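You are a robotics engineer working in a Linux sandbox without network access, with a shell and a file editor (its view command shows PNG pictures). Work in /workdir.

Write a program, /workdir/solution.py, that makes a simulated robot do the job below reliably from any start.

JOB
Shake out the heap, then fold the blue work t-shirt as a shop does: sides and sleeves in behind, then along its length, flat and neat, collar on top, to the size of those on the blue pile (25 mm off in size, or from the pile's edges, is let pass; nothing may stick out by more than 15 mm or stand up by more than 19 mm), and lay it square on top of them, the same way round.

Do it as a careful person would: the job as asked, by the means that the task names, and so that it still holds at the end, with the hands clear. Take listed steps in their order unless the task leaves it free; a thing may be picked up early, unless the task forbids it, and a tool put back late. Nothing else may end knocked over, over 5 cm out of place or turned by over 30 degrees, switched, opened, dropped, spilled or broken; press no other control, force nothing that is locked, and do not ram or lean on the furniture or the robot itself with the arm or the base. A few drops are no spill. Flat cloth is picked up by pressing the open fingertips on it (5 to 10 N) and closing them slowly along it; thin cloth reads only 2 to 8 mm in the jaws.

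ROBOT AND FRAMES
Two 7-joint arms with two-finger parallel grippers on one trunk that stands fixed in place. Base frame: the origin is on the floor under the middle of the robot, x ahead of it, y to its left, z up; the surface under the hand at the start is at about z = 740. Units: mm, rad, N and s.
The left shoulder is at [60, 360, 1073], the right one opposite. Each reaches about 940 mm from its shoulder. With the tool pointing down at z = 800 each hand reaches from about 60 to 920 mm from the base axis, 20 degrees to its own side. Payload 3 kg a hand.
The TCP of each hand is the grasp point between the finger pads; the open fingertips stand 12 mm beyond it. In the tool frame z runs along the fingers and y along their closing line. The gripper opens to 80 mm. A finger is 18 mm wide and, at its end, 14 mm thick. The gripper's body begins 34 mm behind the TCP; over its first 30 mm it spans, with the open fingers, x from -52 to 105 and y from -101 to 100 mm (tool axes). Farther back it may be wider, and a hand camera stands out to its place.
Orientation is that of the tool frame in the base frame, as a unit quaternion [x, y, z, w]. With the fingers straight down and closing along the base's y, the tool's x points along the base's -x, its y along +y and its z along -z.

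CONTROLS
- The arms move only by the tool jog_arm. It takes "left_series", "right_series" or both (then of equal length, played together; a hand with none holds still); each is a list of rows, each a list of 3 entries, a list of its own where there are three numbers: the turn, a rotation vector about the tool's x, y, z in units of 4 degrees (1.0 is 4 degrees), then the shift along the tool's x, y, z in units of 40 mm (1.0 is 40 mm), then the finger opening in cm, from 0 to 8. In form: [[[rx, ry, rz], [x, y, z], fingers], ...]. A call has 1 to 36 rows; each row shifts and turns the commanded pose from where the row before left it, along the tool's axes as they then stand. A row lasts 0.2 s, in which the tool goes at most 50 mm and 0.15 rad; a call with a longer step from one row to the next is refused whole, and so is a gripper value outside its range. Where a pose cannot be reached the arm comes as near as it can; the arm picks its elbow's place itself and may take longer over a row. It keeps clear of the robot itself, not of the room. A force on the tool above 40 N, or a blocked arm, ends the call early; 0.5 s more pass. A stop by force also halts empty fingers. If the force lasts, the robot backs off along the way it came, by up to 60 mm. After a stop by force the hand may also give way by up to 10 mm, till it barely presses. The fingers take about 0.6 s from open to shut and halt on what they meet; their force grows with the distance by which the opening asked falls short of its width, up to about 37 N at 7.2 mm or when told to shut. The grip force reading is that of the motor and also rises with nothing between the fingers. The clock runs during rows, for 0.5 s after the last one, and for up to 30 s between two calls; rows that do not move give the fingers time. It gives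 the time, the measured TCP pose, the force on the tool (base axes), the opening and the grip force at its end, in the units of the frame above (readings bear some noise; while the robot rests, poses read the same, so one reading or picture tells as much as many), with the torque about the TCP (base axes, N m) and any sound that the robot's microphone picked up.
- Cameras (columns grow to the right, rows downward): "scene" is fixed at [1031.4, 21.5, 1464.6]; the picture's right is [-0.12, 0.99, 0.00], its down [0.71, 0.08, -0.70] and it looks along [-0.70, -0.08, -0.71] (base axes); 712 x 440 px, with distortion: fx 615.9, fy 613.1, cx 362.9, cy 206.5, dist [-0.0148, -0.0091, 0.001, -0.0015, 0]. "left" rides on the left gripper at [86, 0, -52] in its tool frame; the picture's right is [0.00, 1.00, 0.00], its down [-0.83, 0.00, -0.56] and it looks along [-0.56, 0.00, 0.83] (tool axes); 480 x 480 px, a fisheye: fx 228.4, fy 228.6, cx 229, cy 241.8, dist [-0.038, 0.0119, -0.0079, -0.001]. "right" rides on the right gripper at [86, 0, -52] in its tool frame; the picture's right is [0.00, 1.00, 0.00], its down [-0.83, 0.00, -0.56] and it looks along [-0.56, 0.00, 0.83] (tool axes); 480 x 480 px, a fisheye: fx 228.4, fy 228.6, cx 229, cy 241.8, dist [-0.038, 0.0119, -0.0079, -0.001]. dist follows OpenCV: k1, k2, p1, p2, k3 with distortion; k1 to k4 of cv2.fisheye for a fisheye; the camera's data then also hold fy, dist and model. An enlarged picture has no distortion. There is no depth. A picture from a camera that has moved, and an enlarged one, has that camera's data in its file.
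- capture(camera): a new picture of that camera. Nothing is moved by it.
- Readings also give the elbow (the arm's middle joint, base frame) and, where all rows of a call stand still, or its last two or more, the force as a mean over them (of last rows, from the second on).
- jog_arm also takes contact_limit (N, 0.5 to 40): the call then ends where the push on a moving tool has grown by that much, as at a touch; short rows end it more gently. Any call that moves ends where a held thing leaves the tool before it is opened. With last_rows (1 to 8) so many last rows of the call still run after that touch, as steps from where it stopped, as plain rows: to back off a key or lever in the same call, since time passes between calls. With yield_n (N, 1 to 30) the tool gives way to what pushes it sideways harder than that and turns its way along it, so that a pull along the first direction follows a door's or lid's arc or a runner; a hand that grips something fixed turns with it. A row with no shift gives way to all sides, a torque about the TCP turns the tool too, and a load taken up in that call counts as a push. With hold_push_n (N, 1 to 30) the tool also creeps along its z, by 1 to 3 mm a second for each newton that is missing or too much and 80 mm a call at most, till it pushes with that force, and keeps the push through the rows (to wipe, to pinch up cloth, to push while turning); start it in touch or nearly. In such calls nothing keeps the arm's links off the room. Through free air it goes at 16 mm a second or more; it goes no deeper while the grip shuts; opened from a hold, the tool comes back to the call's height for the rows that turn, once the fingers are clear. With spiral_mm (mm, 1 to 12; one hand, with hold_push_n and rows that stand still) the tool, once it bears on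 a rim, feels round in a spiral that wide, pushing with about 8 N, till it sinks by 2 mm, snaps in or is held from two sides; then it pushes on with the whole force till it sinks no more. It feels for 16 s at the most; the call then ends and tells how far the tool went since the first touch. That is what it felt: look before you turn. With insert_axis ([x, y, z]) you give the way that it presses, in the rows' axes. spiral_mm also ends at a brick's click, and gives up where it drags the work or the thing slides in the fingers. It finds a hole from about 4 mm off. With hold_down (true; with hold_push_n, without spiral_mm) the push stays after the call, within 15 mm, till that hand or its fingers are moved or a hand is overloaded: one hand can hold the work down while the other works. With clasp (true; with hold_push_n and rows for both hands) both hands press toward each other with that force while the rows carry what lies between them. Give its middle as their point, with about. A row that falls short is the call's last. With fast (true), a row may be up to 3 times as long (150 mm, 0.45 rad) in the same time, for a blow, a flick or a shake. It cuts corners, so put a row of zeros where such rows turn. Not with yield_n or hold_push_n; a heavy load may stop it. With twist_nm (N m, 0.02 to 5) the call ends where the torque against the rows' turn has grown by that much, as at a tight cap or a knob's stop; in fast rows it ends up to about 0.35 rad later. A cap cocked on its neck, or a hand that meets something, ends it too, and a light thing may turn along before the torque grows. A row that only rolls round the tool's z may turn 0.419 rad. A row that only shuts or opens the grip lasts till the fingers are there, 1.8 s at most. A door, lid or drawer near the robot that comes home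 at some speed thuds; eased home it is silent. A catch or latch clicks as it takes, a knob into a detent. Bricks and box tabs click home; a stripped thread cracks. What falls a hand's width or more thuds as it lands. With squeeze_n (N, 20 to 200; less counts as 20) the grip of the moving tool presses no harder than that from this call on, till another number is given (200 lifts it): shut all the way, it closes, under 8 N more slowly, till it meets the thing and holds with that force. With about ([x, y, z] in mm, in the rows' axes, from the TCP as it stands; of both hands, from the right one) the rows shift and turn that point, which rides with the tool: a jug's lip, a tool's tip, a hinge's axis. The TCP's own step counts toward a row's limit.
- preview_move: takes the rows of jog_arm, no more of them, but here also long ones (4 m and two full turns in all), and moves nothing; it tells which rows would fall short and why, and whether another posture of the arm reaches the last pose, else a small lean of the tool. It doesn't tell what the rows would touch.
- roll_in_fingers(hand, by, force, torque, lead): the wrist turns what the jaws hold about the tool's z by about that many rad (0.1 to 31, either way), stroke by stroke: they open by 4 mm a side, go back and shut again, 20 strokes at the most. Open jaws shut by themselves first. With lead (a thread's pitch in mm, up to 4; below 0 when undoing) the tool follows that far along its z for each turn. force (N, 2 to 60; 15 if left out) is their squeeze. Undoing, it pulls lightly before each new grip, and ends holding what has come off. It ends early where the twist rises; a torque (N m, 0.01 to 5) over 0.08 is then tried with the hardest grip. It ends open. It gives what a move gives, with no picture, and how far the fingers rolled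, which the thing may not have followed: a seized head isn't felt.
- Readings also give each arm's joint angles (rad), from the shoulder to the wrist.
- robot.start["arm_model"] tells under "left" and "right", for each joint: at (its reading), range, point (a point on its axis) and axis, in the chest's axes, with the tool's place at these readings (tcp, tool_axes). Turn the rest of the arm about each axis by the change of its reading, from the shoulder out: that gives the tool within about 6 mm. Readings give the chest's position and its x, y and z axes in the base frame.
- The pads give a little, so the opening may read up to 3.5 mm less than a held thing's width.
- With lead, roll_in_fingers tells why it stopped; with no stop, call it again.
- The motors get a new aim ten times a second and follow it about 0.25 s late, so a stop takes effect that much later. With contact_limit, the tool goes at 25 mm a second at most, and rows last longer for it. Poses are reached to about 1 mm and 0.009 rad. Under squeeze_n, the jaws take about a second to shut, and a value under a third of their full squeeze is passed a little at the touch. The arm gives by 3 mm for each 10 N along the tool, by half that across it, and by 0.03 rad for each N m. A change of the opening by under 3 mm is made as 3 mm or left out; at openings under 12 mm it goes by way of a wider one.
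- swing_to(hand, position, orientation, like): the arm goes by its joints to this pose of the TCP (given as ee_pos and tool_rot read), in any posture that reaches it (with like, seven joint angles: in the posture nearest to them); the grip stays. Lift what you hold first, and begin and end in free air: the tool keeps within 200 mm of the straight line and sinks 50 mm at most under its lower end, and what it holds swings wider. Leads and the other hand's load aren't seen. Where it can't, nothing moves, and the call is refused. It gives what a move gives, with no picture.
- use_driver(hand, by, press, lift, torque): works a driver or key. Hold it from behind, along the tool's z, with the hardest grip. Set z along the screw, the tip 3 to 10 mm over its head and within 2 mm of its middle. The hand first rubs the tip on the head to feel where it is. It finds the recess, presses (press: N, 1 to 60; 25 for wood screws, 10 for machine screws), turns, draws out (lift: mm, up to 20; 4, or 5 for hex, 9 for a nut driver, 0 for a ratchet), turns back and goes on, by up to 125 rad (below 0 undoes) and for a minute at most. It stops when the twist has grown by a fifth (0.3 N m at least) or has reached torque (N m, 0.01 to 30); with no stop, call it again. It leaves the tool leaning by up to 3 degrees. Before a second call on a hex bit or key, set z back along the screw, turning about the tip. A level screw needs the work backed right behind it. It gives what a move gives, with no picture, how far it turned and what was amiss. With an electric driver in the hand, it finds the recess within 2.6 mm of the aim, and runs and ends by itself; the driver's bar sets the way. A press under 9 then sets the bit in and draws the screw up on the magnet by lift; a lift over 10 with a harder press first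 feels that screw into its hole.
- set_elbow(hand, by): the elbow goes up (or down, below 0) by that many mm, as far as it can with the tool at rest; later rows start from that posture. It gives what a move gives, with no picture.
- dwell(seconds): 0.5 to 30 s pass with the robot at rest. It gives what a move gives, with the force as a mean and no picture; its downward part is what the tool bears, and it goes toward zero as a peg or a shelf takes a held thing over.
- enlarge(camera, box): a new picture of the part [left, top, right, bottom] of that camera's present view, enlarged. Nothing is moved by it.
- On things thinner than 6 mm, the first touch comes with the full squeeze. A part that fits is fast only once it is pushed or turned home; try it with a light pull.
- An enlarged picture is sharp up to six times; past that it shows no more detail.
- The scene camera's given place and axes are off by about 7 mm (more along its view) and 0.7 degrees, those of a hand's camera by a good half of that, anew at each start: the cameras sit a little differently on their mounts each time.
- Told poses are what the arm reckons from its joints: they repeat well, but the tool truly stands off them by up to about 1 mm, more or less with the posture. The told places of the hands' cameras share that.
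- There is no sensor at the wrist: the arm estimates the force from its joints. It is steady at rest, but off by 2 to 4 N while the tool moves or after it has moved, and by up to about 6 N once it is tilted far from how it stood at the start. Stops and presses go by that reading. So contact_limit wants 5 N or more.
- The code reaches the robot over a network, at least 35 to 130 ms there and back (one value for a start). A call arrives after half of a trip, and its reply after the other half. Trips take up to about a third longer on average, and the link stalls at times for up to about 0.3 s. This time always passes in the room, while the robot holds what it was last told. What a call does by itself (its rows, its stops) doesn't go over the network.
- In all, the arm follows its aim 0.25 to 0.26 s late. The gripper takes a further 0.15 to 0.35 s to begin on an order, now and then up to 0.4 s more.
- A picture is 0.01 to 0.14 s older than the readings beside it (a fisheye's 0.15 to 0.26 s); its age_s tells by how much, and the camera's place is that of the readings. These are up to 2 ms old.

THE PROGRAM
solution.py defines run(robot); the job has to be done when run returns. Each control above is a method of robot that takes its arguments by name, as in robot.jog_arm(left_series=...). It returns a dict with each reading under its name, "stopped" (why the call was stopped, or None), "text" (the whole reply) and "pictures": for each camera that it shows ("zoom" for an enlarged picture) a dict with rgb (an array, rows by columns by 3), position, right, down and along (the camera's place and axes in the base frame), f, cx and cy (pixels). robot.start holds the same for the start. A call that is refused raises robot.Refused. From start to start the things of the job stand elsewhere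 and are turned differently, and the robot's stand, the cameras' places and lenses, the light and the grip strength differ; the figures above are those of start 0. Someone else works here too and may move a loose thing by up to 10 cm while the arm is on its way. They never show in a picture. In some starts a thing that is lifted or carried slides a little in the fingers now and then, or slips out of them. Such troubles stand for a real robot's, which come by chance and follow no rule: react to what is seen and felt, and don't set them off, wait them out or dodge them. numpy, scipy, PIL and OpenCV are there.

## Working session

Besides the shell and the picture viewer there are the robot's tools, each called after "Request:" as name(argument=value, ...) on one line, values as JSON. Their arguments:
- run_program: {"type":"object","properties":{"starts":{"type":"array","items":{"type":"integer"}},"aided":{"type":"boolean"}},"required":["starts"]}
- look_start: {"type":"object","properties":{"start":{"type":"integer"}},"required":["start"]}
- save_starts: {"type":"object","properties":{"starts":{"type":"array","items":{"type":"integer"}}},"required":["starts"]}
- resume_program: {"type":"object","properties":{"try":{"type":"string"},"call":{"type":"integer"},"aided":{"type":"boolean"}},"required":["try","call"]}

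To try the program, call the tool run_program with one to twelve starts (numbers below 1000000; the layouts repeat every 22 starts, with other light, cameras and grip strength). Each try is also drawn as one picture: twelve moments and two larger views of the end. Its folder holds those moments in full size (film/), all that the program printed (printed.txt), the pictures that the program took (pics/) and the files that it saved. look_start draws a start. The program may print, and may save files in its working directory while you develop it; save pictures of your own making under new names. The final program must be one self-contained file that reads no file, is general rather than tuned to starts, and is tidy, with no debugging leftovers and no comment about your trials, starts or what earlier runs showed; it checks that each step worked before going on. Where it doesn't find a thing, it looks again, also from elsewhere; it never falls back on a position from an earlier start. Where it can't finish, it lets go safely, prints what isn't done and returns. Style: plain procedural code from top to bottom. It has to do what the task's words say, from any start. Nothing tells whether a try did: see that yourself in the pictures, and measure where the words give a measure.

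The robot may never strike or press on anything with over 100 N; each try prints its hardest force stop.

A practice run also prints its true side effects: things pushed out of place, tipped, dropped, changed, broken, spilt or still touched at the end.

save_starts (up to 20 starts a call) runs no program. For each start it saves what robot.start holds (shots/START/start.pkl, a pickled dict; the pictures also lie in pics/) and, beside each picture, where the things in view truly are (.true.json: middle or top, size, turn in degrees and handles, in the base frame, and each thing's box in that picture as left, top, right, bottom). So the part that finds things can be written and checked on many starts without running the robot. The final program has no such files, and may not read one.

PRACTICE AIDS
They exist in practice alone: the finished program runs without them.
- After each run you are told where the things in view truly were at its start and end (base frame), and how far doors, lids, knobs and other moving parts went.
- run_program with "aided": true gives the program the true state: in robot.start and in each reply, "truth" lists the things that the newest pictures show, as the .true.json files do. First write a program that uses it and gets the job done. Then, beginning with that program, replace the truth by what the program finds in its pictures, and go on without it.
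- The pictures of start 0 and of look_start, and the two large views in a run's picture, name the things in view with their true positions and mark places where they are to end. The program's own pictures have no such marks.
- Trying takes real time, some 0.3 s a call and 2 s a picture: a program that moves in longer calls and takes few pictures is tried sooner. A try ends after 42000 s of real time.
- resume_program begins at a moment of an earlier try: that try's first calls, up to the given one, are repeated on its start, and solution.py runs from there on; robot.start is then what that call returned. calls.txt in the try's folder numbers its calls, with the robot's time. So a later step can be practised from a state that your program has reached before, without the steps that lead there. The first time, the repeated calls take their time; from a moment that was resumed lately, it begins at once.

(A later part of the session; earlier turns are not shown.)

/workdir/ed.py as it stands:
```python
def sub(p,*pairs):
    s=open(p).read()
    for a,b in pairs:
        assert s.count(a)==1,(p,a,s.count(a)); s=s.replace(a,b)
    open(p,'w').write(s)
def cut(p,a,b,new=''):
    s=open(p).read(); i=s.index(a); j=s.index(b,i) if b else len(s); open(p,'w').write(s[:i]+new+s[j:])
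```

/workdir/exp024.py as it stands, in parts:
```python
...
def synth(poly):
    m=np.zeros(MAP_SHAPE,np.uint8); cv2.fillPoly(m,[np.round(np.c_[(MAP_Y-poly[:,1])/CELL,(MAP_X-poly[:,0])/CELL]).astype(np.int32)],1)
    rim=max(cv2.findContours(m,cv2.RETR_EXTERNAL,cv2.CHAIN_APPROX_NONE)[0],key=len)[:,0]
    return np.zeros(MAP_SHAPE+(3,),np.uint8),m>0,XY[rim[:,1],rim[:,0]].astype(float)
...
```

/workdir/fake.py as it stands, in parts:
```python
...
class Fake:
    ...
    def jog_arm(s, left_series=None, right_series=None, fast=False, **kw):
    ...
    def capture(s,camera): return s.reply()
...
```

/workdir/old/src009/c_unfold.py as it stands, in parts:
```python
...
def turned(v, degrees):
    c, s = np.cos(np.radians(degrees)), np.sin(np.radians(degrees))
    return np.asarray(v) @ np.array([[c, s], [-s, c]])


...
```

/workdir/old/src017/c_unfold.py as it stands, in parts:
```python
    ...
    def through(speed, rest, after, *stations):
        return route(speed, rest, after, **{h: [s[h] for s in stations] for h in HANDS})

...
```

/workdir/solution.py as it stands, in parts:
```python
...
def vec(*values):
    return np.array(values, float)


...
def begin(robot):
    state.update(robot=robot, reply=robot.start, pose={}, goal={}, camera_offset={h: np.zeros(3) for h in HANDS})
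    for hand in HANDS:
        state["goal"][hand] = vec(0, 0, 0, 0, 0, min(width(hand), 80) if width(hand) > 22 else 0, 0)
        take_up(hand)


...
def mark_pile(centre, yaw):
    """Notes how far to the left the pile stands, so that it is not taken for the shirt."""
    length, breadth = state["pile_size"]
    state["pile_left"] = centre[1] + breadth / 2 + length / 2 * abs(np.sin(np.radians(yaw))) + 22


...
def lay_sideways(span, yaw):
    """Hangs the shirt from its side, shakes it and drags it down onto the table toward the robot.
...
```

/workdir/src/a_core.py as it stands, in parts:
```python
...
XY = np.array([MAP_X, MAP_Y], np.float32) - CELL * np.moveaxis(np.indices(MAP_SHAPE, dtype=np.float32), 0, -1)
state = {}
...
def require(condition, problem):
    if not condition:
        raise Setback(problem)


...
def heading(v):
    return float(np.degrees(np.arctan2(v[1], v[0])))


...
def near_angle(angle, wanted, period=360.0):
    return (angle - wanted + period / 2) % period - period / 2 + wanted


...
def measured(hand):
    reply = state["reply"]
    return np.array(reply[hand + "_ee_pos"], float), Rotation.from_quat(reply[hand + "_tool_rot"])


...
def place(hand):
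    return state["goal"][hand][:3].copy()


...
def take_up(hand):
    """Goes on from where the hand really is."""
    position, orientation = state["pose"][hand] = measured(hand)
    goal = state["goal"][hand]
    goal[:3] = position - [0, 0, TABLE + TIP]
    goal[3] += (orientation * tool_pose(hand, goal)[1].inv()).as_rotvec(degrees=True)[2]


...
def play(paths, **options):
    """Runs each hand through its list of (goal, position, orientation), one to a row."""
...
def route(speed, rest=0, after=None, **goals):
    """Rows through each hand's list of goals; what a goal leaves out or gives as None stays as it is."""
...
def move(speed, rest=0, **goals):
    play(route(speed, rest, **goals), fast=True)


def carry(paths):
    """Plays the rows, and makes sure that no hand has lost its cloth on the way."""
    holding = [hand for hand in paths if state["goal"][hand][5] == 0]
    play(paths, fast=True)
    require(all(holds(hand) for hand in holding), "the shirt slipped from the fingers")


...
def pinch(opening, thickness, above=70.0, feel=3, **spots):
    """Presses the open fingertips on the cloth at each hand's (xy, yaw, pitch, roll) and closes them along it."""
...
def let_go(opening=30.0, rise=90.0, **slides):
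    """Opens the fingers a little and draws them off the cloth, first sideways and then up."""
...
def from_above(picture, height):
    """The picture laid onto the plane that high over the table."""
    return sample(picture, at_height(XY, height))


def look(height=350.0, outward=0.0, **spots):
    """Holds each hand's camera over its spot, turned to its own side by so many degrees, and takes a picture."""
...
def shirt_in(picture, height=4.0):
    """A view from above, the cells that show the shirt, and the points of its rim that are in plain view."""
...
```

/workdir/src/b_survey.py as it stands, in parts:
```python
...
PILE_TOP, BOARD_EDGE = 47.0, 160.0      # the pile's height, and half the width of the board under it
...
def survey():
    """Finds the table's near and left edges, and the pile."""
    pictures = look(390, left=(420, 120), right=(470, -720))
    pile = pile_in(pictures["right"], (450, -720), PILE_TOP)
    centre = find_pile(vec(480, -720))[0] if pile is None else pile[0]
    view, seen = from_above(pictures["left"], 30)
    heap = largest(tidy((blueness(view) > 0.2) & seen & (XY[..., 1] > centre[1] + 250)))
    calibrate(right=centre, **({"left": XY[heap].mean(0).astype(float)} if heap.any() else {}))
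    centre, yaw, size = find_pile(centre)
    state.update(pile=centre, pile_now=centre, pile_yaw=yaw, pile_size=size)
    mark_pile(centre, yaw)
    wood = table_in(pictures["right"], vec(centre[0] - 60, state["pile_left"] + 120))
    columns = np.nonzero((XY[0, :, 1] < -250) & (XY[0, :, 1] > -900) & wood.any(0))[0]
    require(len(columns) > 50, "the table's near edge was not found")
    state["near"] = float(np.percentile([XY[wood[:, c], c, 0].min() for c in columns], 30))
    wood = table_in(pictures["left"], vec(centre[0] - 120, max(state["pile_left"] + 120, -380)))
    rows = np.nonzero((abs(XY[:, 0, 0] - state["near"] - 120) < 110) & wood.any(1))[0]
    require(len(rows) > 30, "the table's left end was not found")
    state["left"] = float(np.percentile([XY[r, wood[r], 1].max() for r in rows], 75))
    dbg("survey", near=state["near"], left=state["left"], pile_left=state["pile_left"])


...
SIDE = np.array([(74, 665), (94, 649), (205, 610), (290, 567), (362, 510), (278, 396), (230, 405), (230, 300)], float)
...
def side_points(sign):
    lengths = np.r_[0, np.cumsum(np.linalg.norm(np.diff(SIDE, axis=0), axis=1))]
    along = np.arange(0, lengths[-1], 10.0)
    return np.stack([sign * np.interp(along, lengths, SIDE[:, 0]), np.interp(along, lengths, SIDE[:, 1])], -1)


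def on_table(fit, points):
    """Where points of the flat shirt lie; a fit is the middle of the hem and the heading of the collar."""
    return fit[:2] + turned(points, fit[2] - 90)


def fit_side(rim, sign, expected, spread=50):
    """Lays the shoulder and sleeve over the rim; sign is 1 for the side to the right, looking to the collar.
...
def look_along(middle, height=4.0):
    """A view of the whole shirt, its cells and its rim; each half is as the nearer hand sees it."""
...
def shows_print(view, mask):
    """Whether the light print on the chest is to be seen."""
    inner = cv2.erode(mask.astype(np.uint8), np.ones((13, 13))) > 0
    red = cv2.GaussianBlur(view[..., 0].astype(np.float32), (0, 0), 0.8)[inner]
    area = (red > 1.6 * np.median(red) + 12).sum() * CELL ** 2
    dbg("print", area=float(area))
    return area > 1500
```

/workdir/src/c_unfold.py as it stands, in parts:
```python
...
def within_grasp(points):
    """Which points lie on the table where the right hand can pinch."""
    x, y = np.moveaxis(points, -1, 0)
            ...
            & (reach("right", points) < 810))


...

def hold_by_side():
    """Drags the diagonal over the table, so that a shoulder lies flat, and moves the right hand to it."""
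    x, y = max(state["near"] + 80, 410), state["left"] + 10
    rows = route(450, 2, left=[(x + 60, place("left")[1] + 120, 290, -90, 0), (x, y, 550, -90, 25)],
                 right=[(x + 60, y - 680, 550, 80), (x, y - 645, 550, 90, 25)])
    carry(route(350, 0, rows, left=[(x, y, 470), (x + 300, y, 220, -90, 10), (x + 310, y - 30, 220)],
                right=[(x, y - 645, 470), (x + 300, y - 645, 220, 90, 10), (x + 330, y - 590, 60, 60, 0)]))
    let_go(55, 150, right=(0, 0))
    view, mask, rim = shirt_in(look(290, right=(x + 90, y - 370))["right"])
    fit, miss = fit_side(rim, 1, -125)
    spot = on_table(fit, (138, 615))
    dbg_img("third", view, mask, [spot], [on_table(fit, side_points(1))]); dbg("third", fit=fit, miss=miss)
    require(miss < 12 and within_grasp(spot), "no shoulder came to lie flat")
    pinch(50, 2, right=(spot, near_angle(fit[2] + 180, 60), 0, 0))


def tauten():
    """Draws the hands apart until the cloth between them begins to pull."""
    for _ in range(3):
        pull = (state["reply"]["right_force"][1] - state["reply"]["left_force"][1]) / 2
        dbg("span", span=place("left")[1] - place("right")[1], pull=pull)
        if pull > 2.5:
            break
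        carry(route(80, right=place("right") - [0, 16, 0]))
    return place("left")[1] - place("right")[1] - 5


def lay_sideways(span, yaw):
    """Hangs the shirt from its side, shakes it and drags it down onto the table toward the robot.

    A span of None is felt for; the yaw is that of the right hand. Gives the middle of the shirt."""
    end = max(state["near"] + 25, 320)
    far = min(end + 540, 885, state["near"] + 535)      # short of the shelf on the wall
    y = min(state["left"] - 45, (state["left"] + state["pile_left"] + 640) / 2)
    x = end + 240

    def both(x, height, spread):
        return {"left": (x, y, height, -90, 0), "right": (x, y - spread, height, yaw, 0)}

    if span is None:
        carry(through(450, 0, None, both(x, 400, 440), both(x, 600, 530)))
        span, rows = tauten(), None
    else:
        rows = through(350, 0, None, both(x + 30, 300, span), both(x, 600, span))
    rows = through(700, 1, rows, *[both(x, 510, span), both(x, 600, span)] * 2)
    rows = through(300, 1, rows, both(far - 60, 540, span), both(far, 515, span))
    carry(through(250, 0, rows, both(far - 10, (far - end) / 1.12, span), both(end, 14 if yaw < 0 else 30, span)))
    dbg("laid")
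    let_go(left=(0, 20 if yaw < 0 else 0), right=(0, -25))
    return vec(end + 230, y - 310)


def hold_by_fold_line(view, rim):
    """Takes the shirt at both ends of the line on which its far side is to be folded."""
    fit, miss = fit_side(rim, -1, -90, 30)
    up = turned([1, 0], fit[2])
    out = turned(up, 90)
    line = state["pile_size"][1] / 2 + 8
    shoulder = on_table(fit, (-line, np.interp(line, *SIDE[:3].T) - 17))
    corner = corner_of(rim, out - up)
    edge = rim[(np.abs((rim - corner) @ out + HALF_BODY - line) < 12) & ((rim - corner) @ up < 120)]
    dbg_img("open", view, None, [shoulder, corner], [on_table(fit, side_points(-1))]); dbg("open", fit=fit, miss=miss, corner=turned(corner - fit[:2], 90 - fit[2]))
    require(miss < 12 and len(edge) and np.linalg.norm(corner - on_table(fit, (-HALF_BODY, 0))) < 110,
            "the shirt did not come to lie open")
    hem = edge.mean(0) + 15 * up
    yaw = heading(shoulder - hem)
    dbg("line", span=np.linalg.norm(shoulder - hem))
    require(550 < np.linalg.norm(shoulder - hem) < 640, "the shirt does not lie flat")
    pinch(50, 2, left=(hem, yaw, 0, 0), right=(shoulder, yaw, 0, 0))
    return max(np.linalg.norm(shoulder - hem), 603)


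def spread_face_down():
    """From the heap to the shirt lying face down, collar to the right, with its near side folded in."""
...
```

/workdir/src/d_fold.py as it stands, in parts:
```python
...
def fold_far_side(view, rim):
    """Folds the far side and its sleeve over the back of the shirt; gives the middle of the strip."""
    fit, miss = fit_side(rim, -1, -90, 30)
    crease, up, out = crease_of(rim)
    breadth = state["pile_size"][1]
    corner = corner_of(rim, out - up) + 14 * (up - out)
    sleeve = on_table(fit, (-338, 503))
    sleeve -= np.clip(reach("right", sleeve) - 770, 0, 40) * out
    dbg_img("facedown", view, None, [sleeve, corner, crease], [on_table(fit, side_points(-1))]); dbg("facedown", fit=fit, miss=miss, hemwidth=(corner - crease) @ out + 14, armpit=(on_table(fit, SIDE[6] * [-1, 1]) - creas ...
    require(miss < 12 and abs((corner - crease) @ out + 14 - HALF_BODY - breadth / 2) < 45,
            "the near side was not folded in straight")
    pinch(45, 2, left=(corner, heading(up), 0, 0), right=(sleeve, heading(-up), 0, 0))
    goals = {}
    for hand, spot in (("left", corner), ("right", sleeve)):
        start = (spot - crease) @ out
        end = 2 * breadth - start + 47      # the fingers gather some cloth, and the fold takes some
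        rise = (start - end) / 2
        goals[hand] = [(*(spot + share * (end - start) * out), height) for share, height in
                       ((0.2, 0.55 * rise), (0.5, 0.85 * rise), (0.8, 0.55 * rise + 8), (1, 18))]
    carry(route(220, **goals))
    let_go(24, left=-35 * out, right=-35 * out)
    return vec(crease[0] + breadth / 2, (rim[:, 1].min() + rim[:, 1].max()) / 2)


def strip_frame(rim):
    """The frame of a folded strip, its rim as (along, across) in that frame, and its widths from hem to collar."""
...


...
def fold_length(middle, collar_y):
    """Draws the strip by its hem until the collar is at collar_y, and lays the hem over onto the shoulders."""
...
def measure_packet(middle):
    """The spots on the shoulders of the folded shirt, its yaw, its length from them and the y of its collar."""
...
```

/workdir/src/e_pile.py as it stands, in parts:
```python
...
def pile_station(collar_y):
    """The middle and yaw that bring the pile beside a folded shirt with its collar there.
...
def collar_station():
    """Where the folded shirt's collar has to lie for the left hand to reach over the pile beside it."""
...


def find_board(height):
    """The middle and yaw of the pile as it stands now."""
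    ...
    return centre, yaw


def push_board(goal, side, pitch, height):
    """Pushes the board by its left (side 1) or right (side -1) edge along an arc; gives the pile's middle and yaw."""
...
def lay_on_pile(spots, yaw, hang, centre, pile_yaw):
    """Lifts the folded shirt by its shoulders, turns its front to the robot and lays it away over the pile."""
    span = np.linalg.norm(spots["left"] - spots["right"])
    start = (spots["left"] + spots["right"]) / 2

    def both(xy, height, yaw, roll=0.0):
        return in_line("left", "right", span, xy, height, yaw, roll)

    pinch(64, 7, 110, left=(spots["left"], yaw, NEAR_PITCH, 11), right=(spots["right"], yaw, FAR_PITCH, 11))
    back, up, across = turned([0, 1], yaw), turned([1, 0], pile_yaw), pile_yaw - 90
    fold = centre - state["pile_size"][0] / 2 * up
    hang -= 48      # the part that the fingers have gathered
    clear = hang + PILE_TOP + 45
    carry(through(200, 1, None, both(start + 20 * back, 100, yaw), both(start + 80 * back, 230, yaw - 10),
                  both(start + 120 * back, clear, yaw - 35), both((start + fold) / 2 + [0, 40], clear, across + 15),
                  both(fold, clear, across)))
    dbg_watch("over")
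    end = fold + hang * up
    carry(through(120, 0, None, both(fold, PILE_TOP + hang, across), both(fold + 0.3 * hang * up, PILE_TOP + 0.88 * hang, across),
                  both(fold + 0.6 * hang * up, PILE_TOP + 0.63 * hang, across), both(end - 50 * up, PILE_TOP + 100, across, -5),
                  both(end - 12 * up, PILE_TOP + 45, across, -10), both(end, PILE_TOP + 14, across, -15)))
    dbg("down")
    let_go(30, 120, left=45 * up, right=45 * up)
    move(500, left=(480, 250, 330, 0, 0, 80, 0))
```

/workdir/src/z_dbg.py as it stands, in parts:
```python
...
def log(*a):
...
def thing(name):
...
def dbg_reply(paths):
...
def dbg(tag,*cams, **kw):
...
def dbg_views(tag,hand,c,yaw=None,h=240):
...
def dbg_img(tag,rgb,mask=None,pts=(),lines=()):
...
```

View /workdir/m.png

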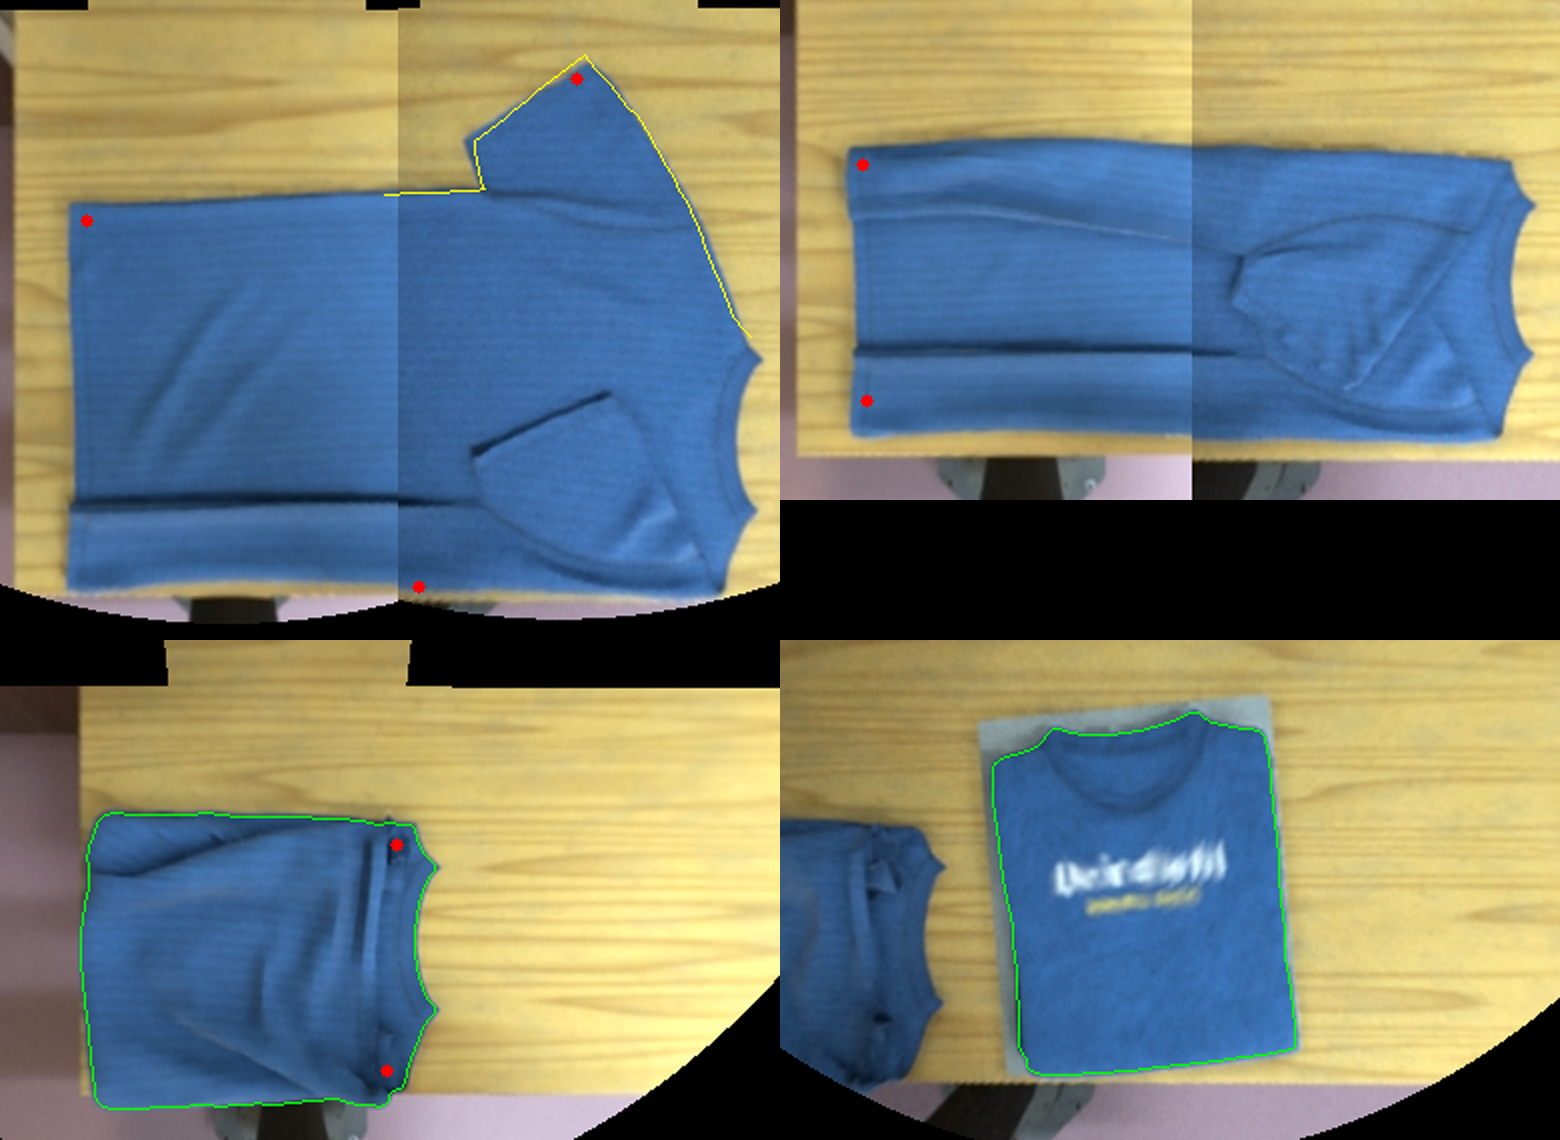

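```bash
cd /workdir && cp -r src old/src025 && cat ed.py && python3 - <<'E'
from ed import *
cut('src/c_unfold.py','def hold_by_side():','def tauten():','''def hold_by_side():
    """Drags the diagonal over the table, so that a shoulder lies flat, and moves the right hand to it."""
    x, y = max(state["near"] + 60, 330) + 330, state["left"] + 10
    rows = route(450, 2, left=[(x - 80, place("left")[1] + 120, 290, -90, 0), (x, y, 550, -90, 25)],
                 right=[(x - 80, y - 680, 550, 80), (x, y - 645, 550, 90, 25)])
    carry(route(350, 0, rows, left=[(x, y, 470), (x - 300, y, 220, -90, 10), (x - 310, y - 30, 220)],
                right=[(x, y - 645, 470), (x - 300, y - 645, 220, 90, 10), (x - 330, y - 590, 60, 90, 0)]))
    let_go(55, 150, right=(0, 0))
    view, mask, rim = shirt_in(look(290, right=(x - 70, y - 370))["right"])
    fit, miss = fit_side(rim, -1, -55)
    spot = on_table(fit, (-138, 615))
    dbg_img("third", view, mask, [spot], [on_table(fit, side_points(-1))]); dbg("third", fit=fit, miss=miss)
    require(miss < 12 and within_grasp(spot), "no shoulder came to lie flat")
    pinch(50, 2, right=(spot, near_angle(fit[2] + 180, 120), 0, 0))


''')
sub('src/c_unfold.py',
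 ('[0, 16, 0]','[0, 15, 0]'),('both(x, 600, 530)','both(x, 600, 545)'),
 ('''    line = state["pile_size"][1] / 2 + 8
    shoulder = on_table(fit, (-line, np.interp(line, *SIDE[:3].T) - 17))''','''    line = state["breadth"] / 2 + 5
    shoulder = on_table(fit, (17 - line, np.interp(line - 17, *SIDE[:3].T) - 17))'''),
 ('return max(np.linalg.norm(shoulder - hem), 603)','return max(np.linalg.norm(shoulder - hem), 608)'),
 ('550 < np.linalg.norm(shoulder - hem) < 640','550 < np.linalg.norm(shoulder - hem) < 645'))
sub('src/b_survey.py',('return area > 1500','return area > 300'),
 ('state.update(pile=centre, pile_now=centre, pile_yaw=yaw, pile_size=size)','state.update(pile=centre, pile_now=centre, pile_yaw=yaw, pile_size=size, breadth=size[1] + 4)'))
sub('src/d_fold.py',('''    breadth = state["pile_size"][1]
    corner''','''    breadth = state["breadth"]
    corner'''),
 ('''    for hand, spot in (("left", corner), ("right", sleeve)):
        start = (spot - crease) @ out
        end = 2 * breadth - start + 47      # the fingers gather some cloth, and the fold takes some''','''    for hand, spot, spare in (("left", corner, 30), ("right", sleeve, 45)):
        start = (spot - crease) @ out
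        end = 2 * breadth - start + spare   # the fingers gather some cloth, and the fold takes some'''))
sub('src/e_pile.py',('''                  both(fold, clear, across)))''','''                  both(fold - 15 * up, clear, across)))'''),
 ('''    end = fold + hang * up
    carry(through(120, 0, None, both(fold, PILE_TOP + hang, across), both(fold + 0.3 * hang * up, PILE_TOP + 0.88 * hang, across),
                  both(fold + 0.6 * hang * up, PILE_TOP + 0.63 * hang, across), both(end - 50 * up, PILE_TOP + 100, across, -5),''',
 '''    end = fold + (hang + 15) * up
    carry(through(120, 0, None, both(fold - 15 * up, PILE_TOP + hang + 20, across),
                  both(fold + 0.33 * hang * up, PILE_TOP + 0.92 * hang, across),
                  both(fold + 0.66 * hang * up, PILE_TOP + 0.66 * hang, across), both(end - 45 * up, PILE_TOP + 105, across, -5),'''))
E
cat > exp.py <<'E'
def print_at(picture, centre, yaw, height):
    view = from_above(picture, height)[0]
    local = turned(XY - centre, -yaw)
    inside = (np.abs(local) < [130, 115]).all(-1)
    red = view[..., 0].astype(float)
    points = local[inside & (red > 1.6 * np.median(red[inside]) + 12)]
    w, v = np.linalg.eigh(np.cov(points.T))
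    return points.mean(0), near_angle(heading(v[:, 1]) - 90, 0, 180)
def tug(spot, shift, yaw, top, force=5):
    move(500, right=[(*spot, top + 80, yaw, 0, 14, 0), (None, None, top + 30)])
    move(90, right=(None, None, top + 14))
    a=measured("right")[1].inv().apply([*shift, 0]) / 40 / 5
    state["reply"] = state["robot"].jog_arm(right_series=[[[0, 0, 0], [0, 0, 0], 1.4]] * 5 + [[[0, 0, 0], a.tolist(), 1.4]] * 5, hold_push_n=force)
    dbg_reply({"right": []}); take_up("right")
    move(200, right=(None, None, top + 80))
def pat(spots, low, high, yaw):
    goals={h:[g for p in s for g in ((*p,high,yaw,0,80,0),(*p,low),(*p,low),(*p,high))] for h,s in spots.items()}
    move(500, **{h:[(*g[0][:2],high+60,*g[0][3:]),g[0]] for h,g in goals.items()})
    try: play(route(110, **goals))
    except Setback as e: log("!! pat",e)
    move(400, **{h:(None,None,high+100) for h in goals})
def attempt():
    middle = fold_far_side(*spread_face_down())
    move(500,right=[place("right")+[0,-100,100],(520,-520,300,0,0,80,0)])
    dbg_views("strip0", "left", middle + [0, 110])
    if state["near"] > 320:
        view, _, rim = look_along(middle + [30, 0], 7)
        (crease, up, out), along, across, widths = strip_frame(rim)
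        P=lambda a:crease+(along.min()+a)*up+(np.median(widths)-20)*out
        pat({"left":[P(a) for a in (70,117,258,305)],"right":[P(a) for a in (370,417,558,590)]},7,40,heading(out))
        move(500,right=(520,-520,300,0,0,80,0))
        dbg_views("strip1", "left", middle + [0, 110])
    spots, yaw, hang, collar_y = measure_packet(fold_length(middle, collar_station()))
    state["pile_bound"] = collar_y - 15
    dbg_views("packet", "left", (spots["left"] + spots["right"]) / 2 + [0, 100])
    move(500, left=(480, 300, 330, 0, 0, 80, 0))
    state["pile"], state["pile_yaw"] = find_board(PILE_TOP)
    centre, pile_yaw = push_board(pile_station(min(collar_y, -60))[0], -1, 4, PILE_TOP)
    ref = print_at(capture("right"), centre, pile_yaw, PILE_TOP)
    lay_on_pile(spots, yaw, hang, centre, pile_yaw)
    state["pile_bound"] = 0
    dbg_views("pile0", "right", centre, pile_yaw)
    for k in range(3):
        now = print_at(look(330, right=centre)["right"], centre, pile_yaw, PILE_TOP + 22)
        short = ref[0] + [4, 0] - now[0]
        dbg("printed", short=short, turn=now[1]-ref[1], true=thing("folded") + thing("board"))
        if short[0] < 8 or k == 2: break
        for side in (-1, 1):
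            tug(centre + turned(now[0] + [105, 100 * side], pile_yaw), turned([short[0] + 3, 0], pile_yaw), pile_yaw, PILE_TOP, 4 if state["left"]>175 else 6)
    dbg_views("pile1", "right", centre, pile_yaw)
    P=lambda a,b:centre+turned([a,b],pile_yaw)
    pat({"right":[P(-150,-70),P(-150,-20),P(-150,70),P(-150,20),P(-110,70),P(-110,-70),P(-60,-70),P(-60,70),P(0,70),P(0,-70),P(60,-70),P(60,70),P(115,70),P(115,-70)]},PILE_TOP+13,PILE_TOP+55,pile_yaw)
    dbg_views("pile2", "right", centre, pile_yaw)
    push_board(state["pile"], 1, 9, PILE_TOP + 30)
E
./build.sh && sed -n 1,60p t5.py && cat fake.py | head -80
```

```text
def sub(p,*pairs):
    s=open(p).read()
    for a,b in pairs:
        assert s.count(a)==1,(p,a,s.count(a)); s=s.replace(a,b)
    open(p,'w').write(s)
def cut(p,a,b,new=''):
    s=open(p).read(); i=s.index(a); j=s.index(b,i) if b else len(s); open(p,'w').write(s[:i]+new+s[j:])
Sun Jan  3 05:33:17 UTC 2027
import os,sys; exec(open('solution.py').read()); from fake import Fake
os.makedirs('/tmp/x',exist_ok=True); os.chdir('/tmp/x')
dbg_keep=lambda *a:None; dbg_img=lambda *a,**k:None; dbg_watch=lambda *a:None
for near,left,pile,yaw in ((384,174,(617,-716),6),(344,80,(547,-864),0),(242,236,(462,-665),0),(380,274,(622,-616),-8),(334,126,(570,-753),1),(246,176,(470,-777),-5)):
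    begin(Fake()); state.update(near=near,left=left,pile=vec(*pile),pile_now=vec(*pile),pile_yaw=yaw,pile_size=vec(350,274)); mark_pile(state['pile'],yaw)
    cy=collar_station(); c,t=pile_station(cy); print('==',near,left,pile,'collar',cy,'overhang',cy+350-left,np.round(c),round(t),'reach',round(reach('left',c+turned([125,110],t))),'near hand',np.round(c+turned([-175,110],t)))
    def push_board(*a): 
        look(right=c); return c,t
    p0=pinch; dry_late(); pinch=p0
"""Kinematic stand-in for the robot: checks rows and reach offline."""
import numpy as np, pickle, kin
from scipy.spatial.transform import Rotation as Rot
class Fake:
    class Refused(Exception): pass
    def __init__(s, start=0):
        s.start=pickle.load(open(f'/workdir/shots/{start}/start.pkl','rb')); s.t=0
        s.q={h:np.array(s.start[h+'_joint angles']) for h in ('left','right')}
        s.cmd={h:(np.array(s.start[h+'_ee_pos']),Rot.from_quat(s.start[h+'_tool_rot'])) for h in s.q}; s.w={h:80 for h in s.q}
    def reply(s):
        r={'stopped':None,'text':'','time':s.t,'pictures':s.start['pictures']}
        for h in s.q:
            p,R,_,_=kin.fk(h,s.q[h]); r[h+'_ee_pos']=p; r[h+'_tool_rot']=Rot.from_matrix(R).as_quat(); r[h+'_force']=[0,0,0]; r[h+'_grip_width']=max(s.w[h],3); r[h+'_joint angles']=s.q[h]
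        return r
    def jog_arm(s, left_series=None, right_series=None, fast=False, **kw):
        n=len(left_series or right_series); s.t+=0.5+0.2*n; worst={}; gap=1e9
        for k in range(n):
            for h,rows in (('left',left_series),('right',right_series)):
                if not rows: continue
                t,d,g=rows[k]; assert np.linalg.norm(d)*40<=(150 if fast else 50)+1e-6 and np.radians(np.linalg.norm(t)*4)<=(0.45 if fast else 0.15)+1e-6 and 0<=g<=8,(rows[k])
                p,R=s.cmd[h]; p=p+R.apply(np.array(d)*40); R=R*Rot.from_rotvec(np.array(t)*4,degrees=True); s.cmd[h]=(p,R); s.w[h]=g*10
                s.q[h],e,a=kin.ik(h,p,R,s.q[h],25)
                if e+3*a>max(4,worst.get(h,[0])[0]): worst[h]=(e+3*a,k,n,np.round(p),round(e),round(a),np.round(s.q[h],2))
            P={}
            for h in s.q:
                t,R,pts,_=kin.fk(h,s.q[h]); body=[t-R[:,2]*65+R[:,1]*y for y in (-70,0,70)]+[t-R[:,2]*52+R[:,0]*70]
                P[h]=np.vstack([np.linspace(pts[3],pts[4],6),np.linspace(pts[4],pts[6],2),np.linspace(pts[6],t-R[:,2]*65,3),body])
            gap=min(gap,np.linalg.norm(P['left'][:,None]-P['right'][None],axis=2).min())
        for h,v in worst.items(): print('  SHORT',f't={s.t:.1f}',h,*v[1:])
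        if gap<150: print('  CLOSE',f't={s.t:.1f}',round(gap),np.round(s.cmd['left'][0]),np.round(s.cmd['right'][0]))
        return s.reply()
    def capture(s,camera): return s.reply()
    def swing_to(s,hand,position,orientation,like=None):
        R=Rot.from_quat(orientation); s.q[hand],e,a=kin.ik(hand,position,R,like,200); s.cmd[hand]=(np.array(position),R); s.t+=3; print('  swing',hand,round(e),round(a)); return s.reply()
```

```bash
cd /workdir && cat > t7.py <<'E'
import os,sys; exec(open('solution.py').read()); from fake import Fake
os.makedirs('/tmp/x',exist_ok=True); os.chdir('/tmp/x')
dbg_keep=lambda *a:None; dbg_img=lambda *a,**k:None; dbg_watch=lambda *a:None
holds=lambda h:True
for near,left,pile,yaw in ((384,174,(617,-716),6),(344,80,(547,-864),0),(242,236,(462,-665),0),(380,274,(622,-616),-8),(244,122,(462,-836),-4)):
    begin(Fake()); state.update(near=near,left=left,pile=vec(*pile),pile_now=vec(*pile),pile_yaw=yaw,pile_size=vec(350,274),breadth=280); mark_pile(state['pile'],yaw)
    print('==',near,left)
    x=max(near+170,500)
    move(400,right=(x,left-690,470,80,0,0),left=(x+70,left-250,3,-90,0,0))
    X=max(near+60,330)+330
    f=vec(0,0,-45); f[:2]=vec(X-65,left-400)-turned([-138,615],-135)
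    shirt_in=lambda *a: synth(on_table(f,FULL))
    hold_by_side(); print('q',np.round(state['reply']['right_joint angles'],1)); lay_sideways(None,90); print('q',np.round(state['reply']['right_joint angles'],1))
    c=vec(near+220,-380); tug(c+[100,100],vec(20,0),5,47); pat({"right":[c+[-150,70],c+[100,70]]},60,100,5)
E
python3 t7.py
```

```text
== 384 174Traceback (most recent call last):
  File "/workdir/t7.py", line 13, in <module>
    hold_by_side(); print('q',np.round(state['reply']['right_joint angles'],1)); lay_sideways(None,90); print('q',np.round(state['reply']['right_joint angles'],1))
    ~~~~~~~~~~~~^^
  File "<string>", line 622, in hold_by_side
  File "/workdir/t7.py", line 12, in <lambda>
    shirt_in=lambda *a: synth(on_table(f,FULL))
                        ^^^^^
NameError: name 'synth' is not defined
```

```bash
cd /workdir && sed -i "s|^os.makedirs|exec(open('dry.py').read()); os.makedirs|" t7.py && python3 t7.py
```

```text
== 384 174
q [-0.2  0.9  0.4  1.7 -0.5  0.7 -1.8]
q [-1.  -0.1  0.7  2.8  0.2  0.4 -2. ]
== 344 80
q [-0.3  0.7  0.3  1.9 -0.4  0.5 -2. ]
q [-1.  -0.   0.3  2.8  0.   0.4 -2.3]
== 242 236
q [-0.3  0.8  0.6  2.1 -0.8  0.6 -1.5]
q [-1.2 -0.5  1.1  2.9  0.5  0.9 -2.2]
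== 380 274
q [-0.1  1.   0.5  1.6 -0.7  0.8 -1.6]
q [-0.9 -0.3  0.9  2.9  0.5  0.5 -2. ]
== 244 122
q [-0.4  0.6  0.4  2.2 -0.6  0.5 -1.8]
q [-1.4 -0.3  0.8  2.9  0.4  0.5 -2.5]
```

Request:
run_program(starts=[4,5,0,19,8,11], aided=true)

```text
start 4: the program ran to its end; ended at 144 s after 64 calls; force stops 0; side effects: none; picture: runs/026_start4/film.png
truly, at the start (base frame, mm): blue work t-shirt middle [607.0, -131.0, 784.0], its own corners (two of the hem, then the upper outer ends) [[598.0, -37.0, 744.0], [627.0, -142.0, 742.0], [478.0, -53.0, 752.0], [667.0, -62.0, 741.0]], the middle of its top edge [577.0, -243.0, 744.0], 12% lying open
truly, at the end (base frame, mm): blue work t-shirt middle [532.0, -342.0, 745.0], its own corners (two of the hem, then the upper outer ends) [[427.0, 29.0, 745.0], [712.0, 7.0, 742.0], [816.0, -524.0, 744.0], [569.0, -515.0, 751.0]], the middle of its top edge [475.0, -640.0, 742.0], 74% lying open
Starting again: the left hand did not get to where it was sent

start 5: the program ran to its end; ended at 388 s after 197 calls; force stops 0; side effects: none; picture: runs/026_start5/film.png
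truly, at the start (base frame, mm): blue work t-shirt middle [496.0, 8.0, 784.0], its own corners (two of the hem, then the upper outer ends) [[475.0, 101.0, 744.0], [517.0, 0.0, 742.0], [358.0, 71.0, 752.0], [547.0, 84.0, 741.0]], the middle of its top edge [479.0, -106.0, 744.0], 12% lying open
truly, at the end (base frame, mm): blue work t-shirt middle [440.0, -695.0, 804.0], its own corners (two of the hem, then the upper outer ends) [[389.0, -774.0, 789.0], [575.0, -749.0, 799.0], [459.0, -662.0, 806.0], [397.0, -610.0, 788.0]], the middle of its top edge [614.0, -655.0, 789.0], 25% lying open; folded blue t-shirt middle [475.0, -670.0, 777.0], turned -85.0 degrees; folded blue t-shirt middle [490.0, -660.0, 757.0], turned -88.0 degrees

start 0: the program ran to its end; ended at 154 s after 64 calls; force stops 0; side effects: none; picture: runs/026_start0/film.png
truly, at the start (base frame, mm): blue work t-shirt middle [649.0, -9.0, 784.0], its own corners (two of the hem, then the upper outer ends) [[631.0, 84.0, 744.0], [669.0, -18.0, 742.0], [513.0, 58.0, 752.0], [702.0, 65.0, 741.0]], the middle of its top edge [628.0, -123.0, 744.0], 12% lying open
truly, at the end (base frame, mm): blue work t-shirt middle [579.0, -224.0, 745.0], its own corners (two of the hem, then the upper outer ends) [[464.0, 147.0, 747.0], [766.0, 123.0, 742.0], [865.0, -414.0, 747.0], [597.0, -401.0, 749.0]], the middle of its top edge [525.0, -519.0, 742.0], 74% lying open
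Starting again: the left hand did not get to where it was sent

start 19: the program ran to its end; ended at 149 s after 63 calls; force stops 0; side effects: none; picture: runs/026_start19/film.png
truly, at the start (base frame, mm): blue work t-shirt middle [543.0, -5.0, 784.0], its own corners (two of the hem, then the upper outer ends) [[504.0, 81.0, 744.0], [565.0, -9.0, 742.0], [396.0, 27.0, 752.0], [578.0, 80.0, 741.0]], the middle of its top edge [551.0, -121.0, 744.0], 12% lying open
truly, at the end (base frame, mm): blue work t-shirt middle [489.0, -299.0, 744.0], its own corners (two of the hem, then the upper outer ends) [[398.0, 70.0, 747.0], [676.0, 54.0, 742.0], [784.0, -484.0, 741.0], [518.0, -478.0, 751.0]], the middle of its top edge [438.0, -598.0, 742.0], 75% lying open
Starting again: the left hand did not get to where it was sent

start 8: the program ran to its end; ended at 165 s after 65 calls; force stops 1, the hardest at 64 N; side effects: none; picture: runs/026_start8/film.png
truly, at the start (base frame, mm): blue work t-shirt middle [673.0, 89.0, 784.0], its own corners (two of the hem, then the upper outer ends) [[627.0, 173.0, 744.0], [695.0, 87.0, 742.0], [523.0, 111.0, 752.0], [701.0, 176.0, 741.0]], the middle of its top edge [689.0, -25.0, 744.0], 12% lying open
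truly, at the end (base frame, mm): blue work t-shirt middle [573.0, -118.0, 745.0], its own corners (two of the hem, then the upper outer ends) [[467.0, 249.0, 747.0], [751.0, 237.0, 742.0], [859.0, -293.0, 742.0], [598.0, -303.0, 749.0]], the middle of its top edge [528.0, -416.0, 742.0], 74% lying open; folded blue t-shirt middle [624.0, -615.0, 777.0], turned -96.0 degrees; folded blue t-shirt middle [640.0, -617.0, 757.0], turned -99.0 degrees; shirt board middle [631.0, -612.0, 744.0], turned -98.0 degrees
Starting again: stopped in row 9 (left hand): the force on the tool passed its limit at 64 N (the readings are from after the stop) (hand on the other arm); the commanded pose is now the measured one

start 11: the program ran to its end; ended at 367 s after 198 calls; force stops 0; side effects: none; picture: runs/026_start11/film.png
truly, at the start (base frame, mm): blue work t-shirt middle [519.0, -59.0, 784.0], its own corners (two of the hem, then the upper outer ends) [[538.0, 34.0, 744.0], [534.0, -75.0, 742.0], [418.0, 54.0, 752.0], [596.0, -10.0, 741.0]], the middle of its top edge [457.0, -157.0, 744.0], 12% lying open
truly, at the end (base frame, mm): blue work t-shirt middle [506.0, -797.0, 798.0], its own corners (two of the hem, then the upper outer ends) [[667.0, -728.0, 802.0], [655.0, -850.0, 801.0], [530.0, -772.0, 796.0], [525.0, -833.0, 796.0]], the middle of its top edge [668.0, -766.0, 792.0], 28% lying open
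```

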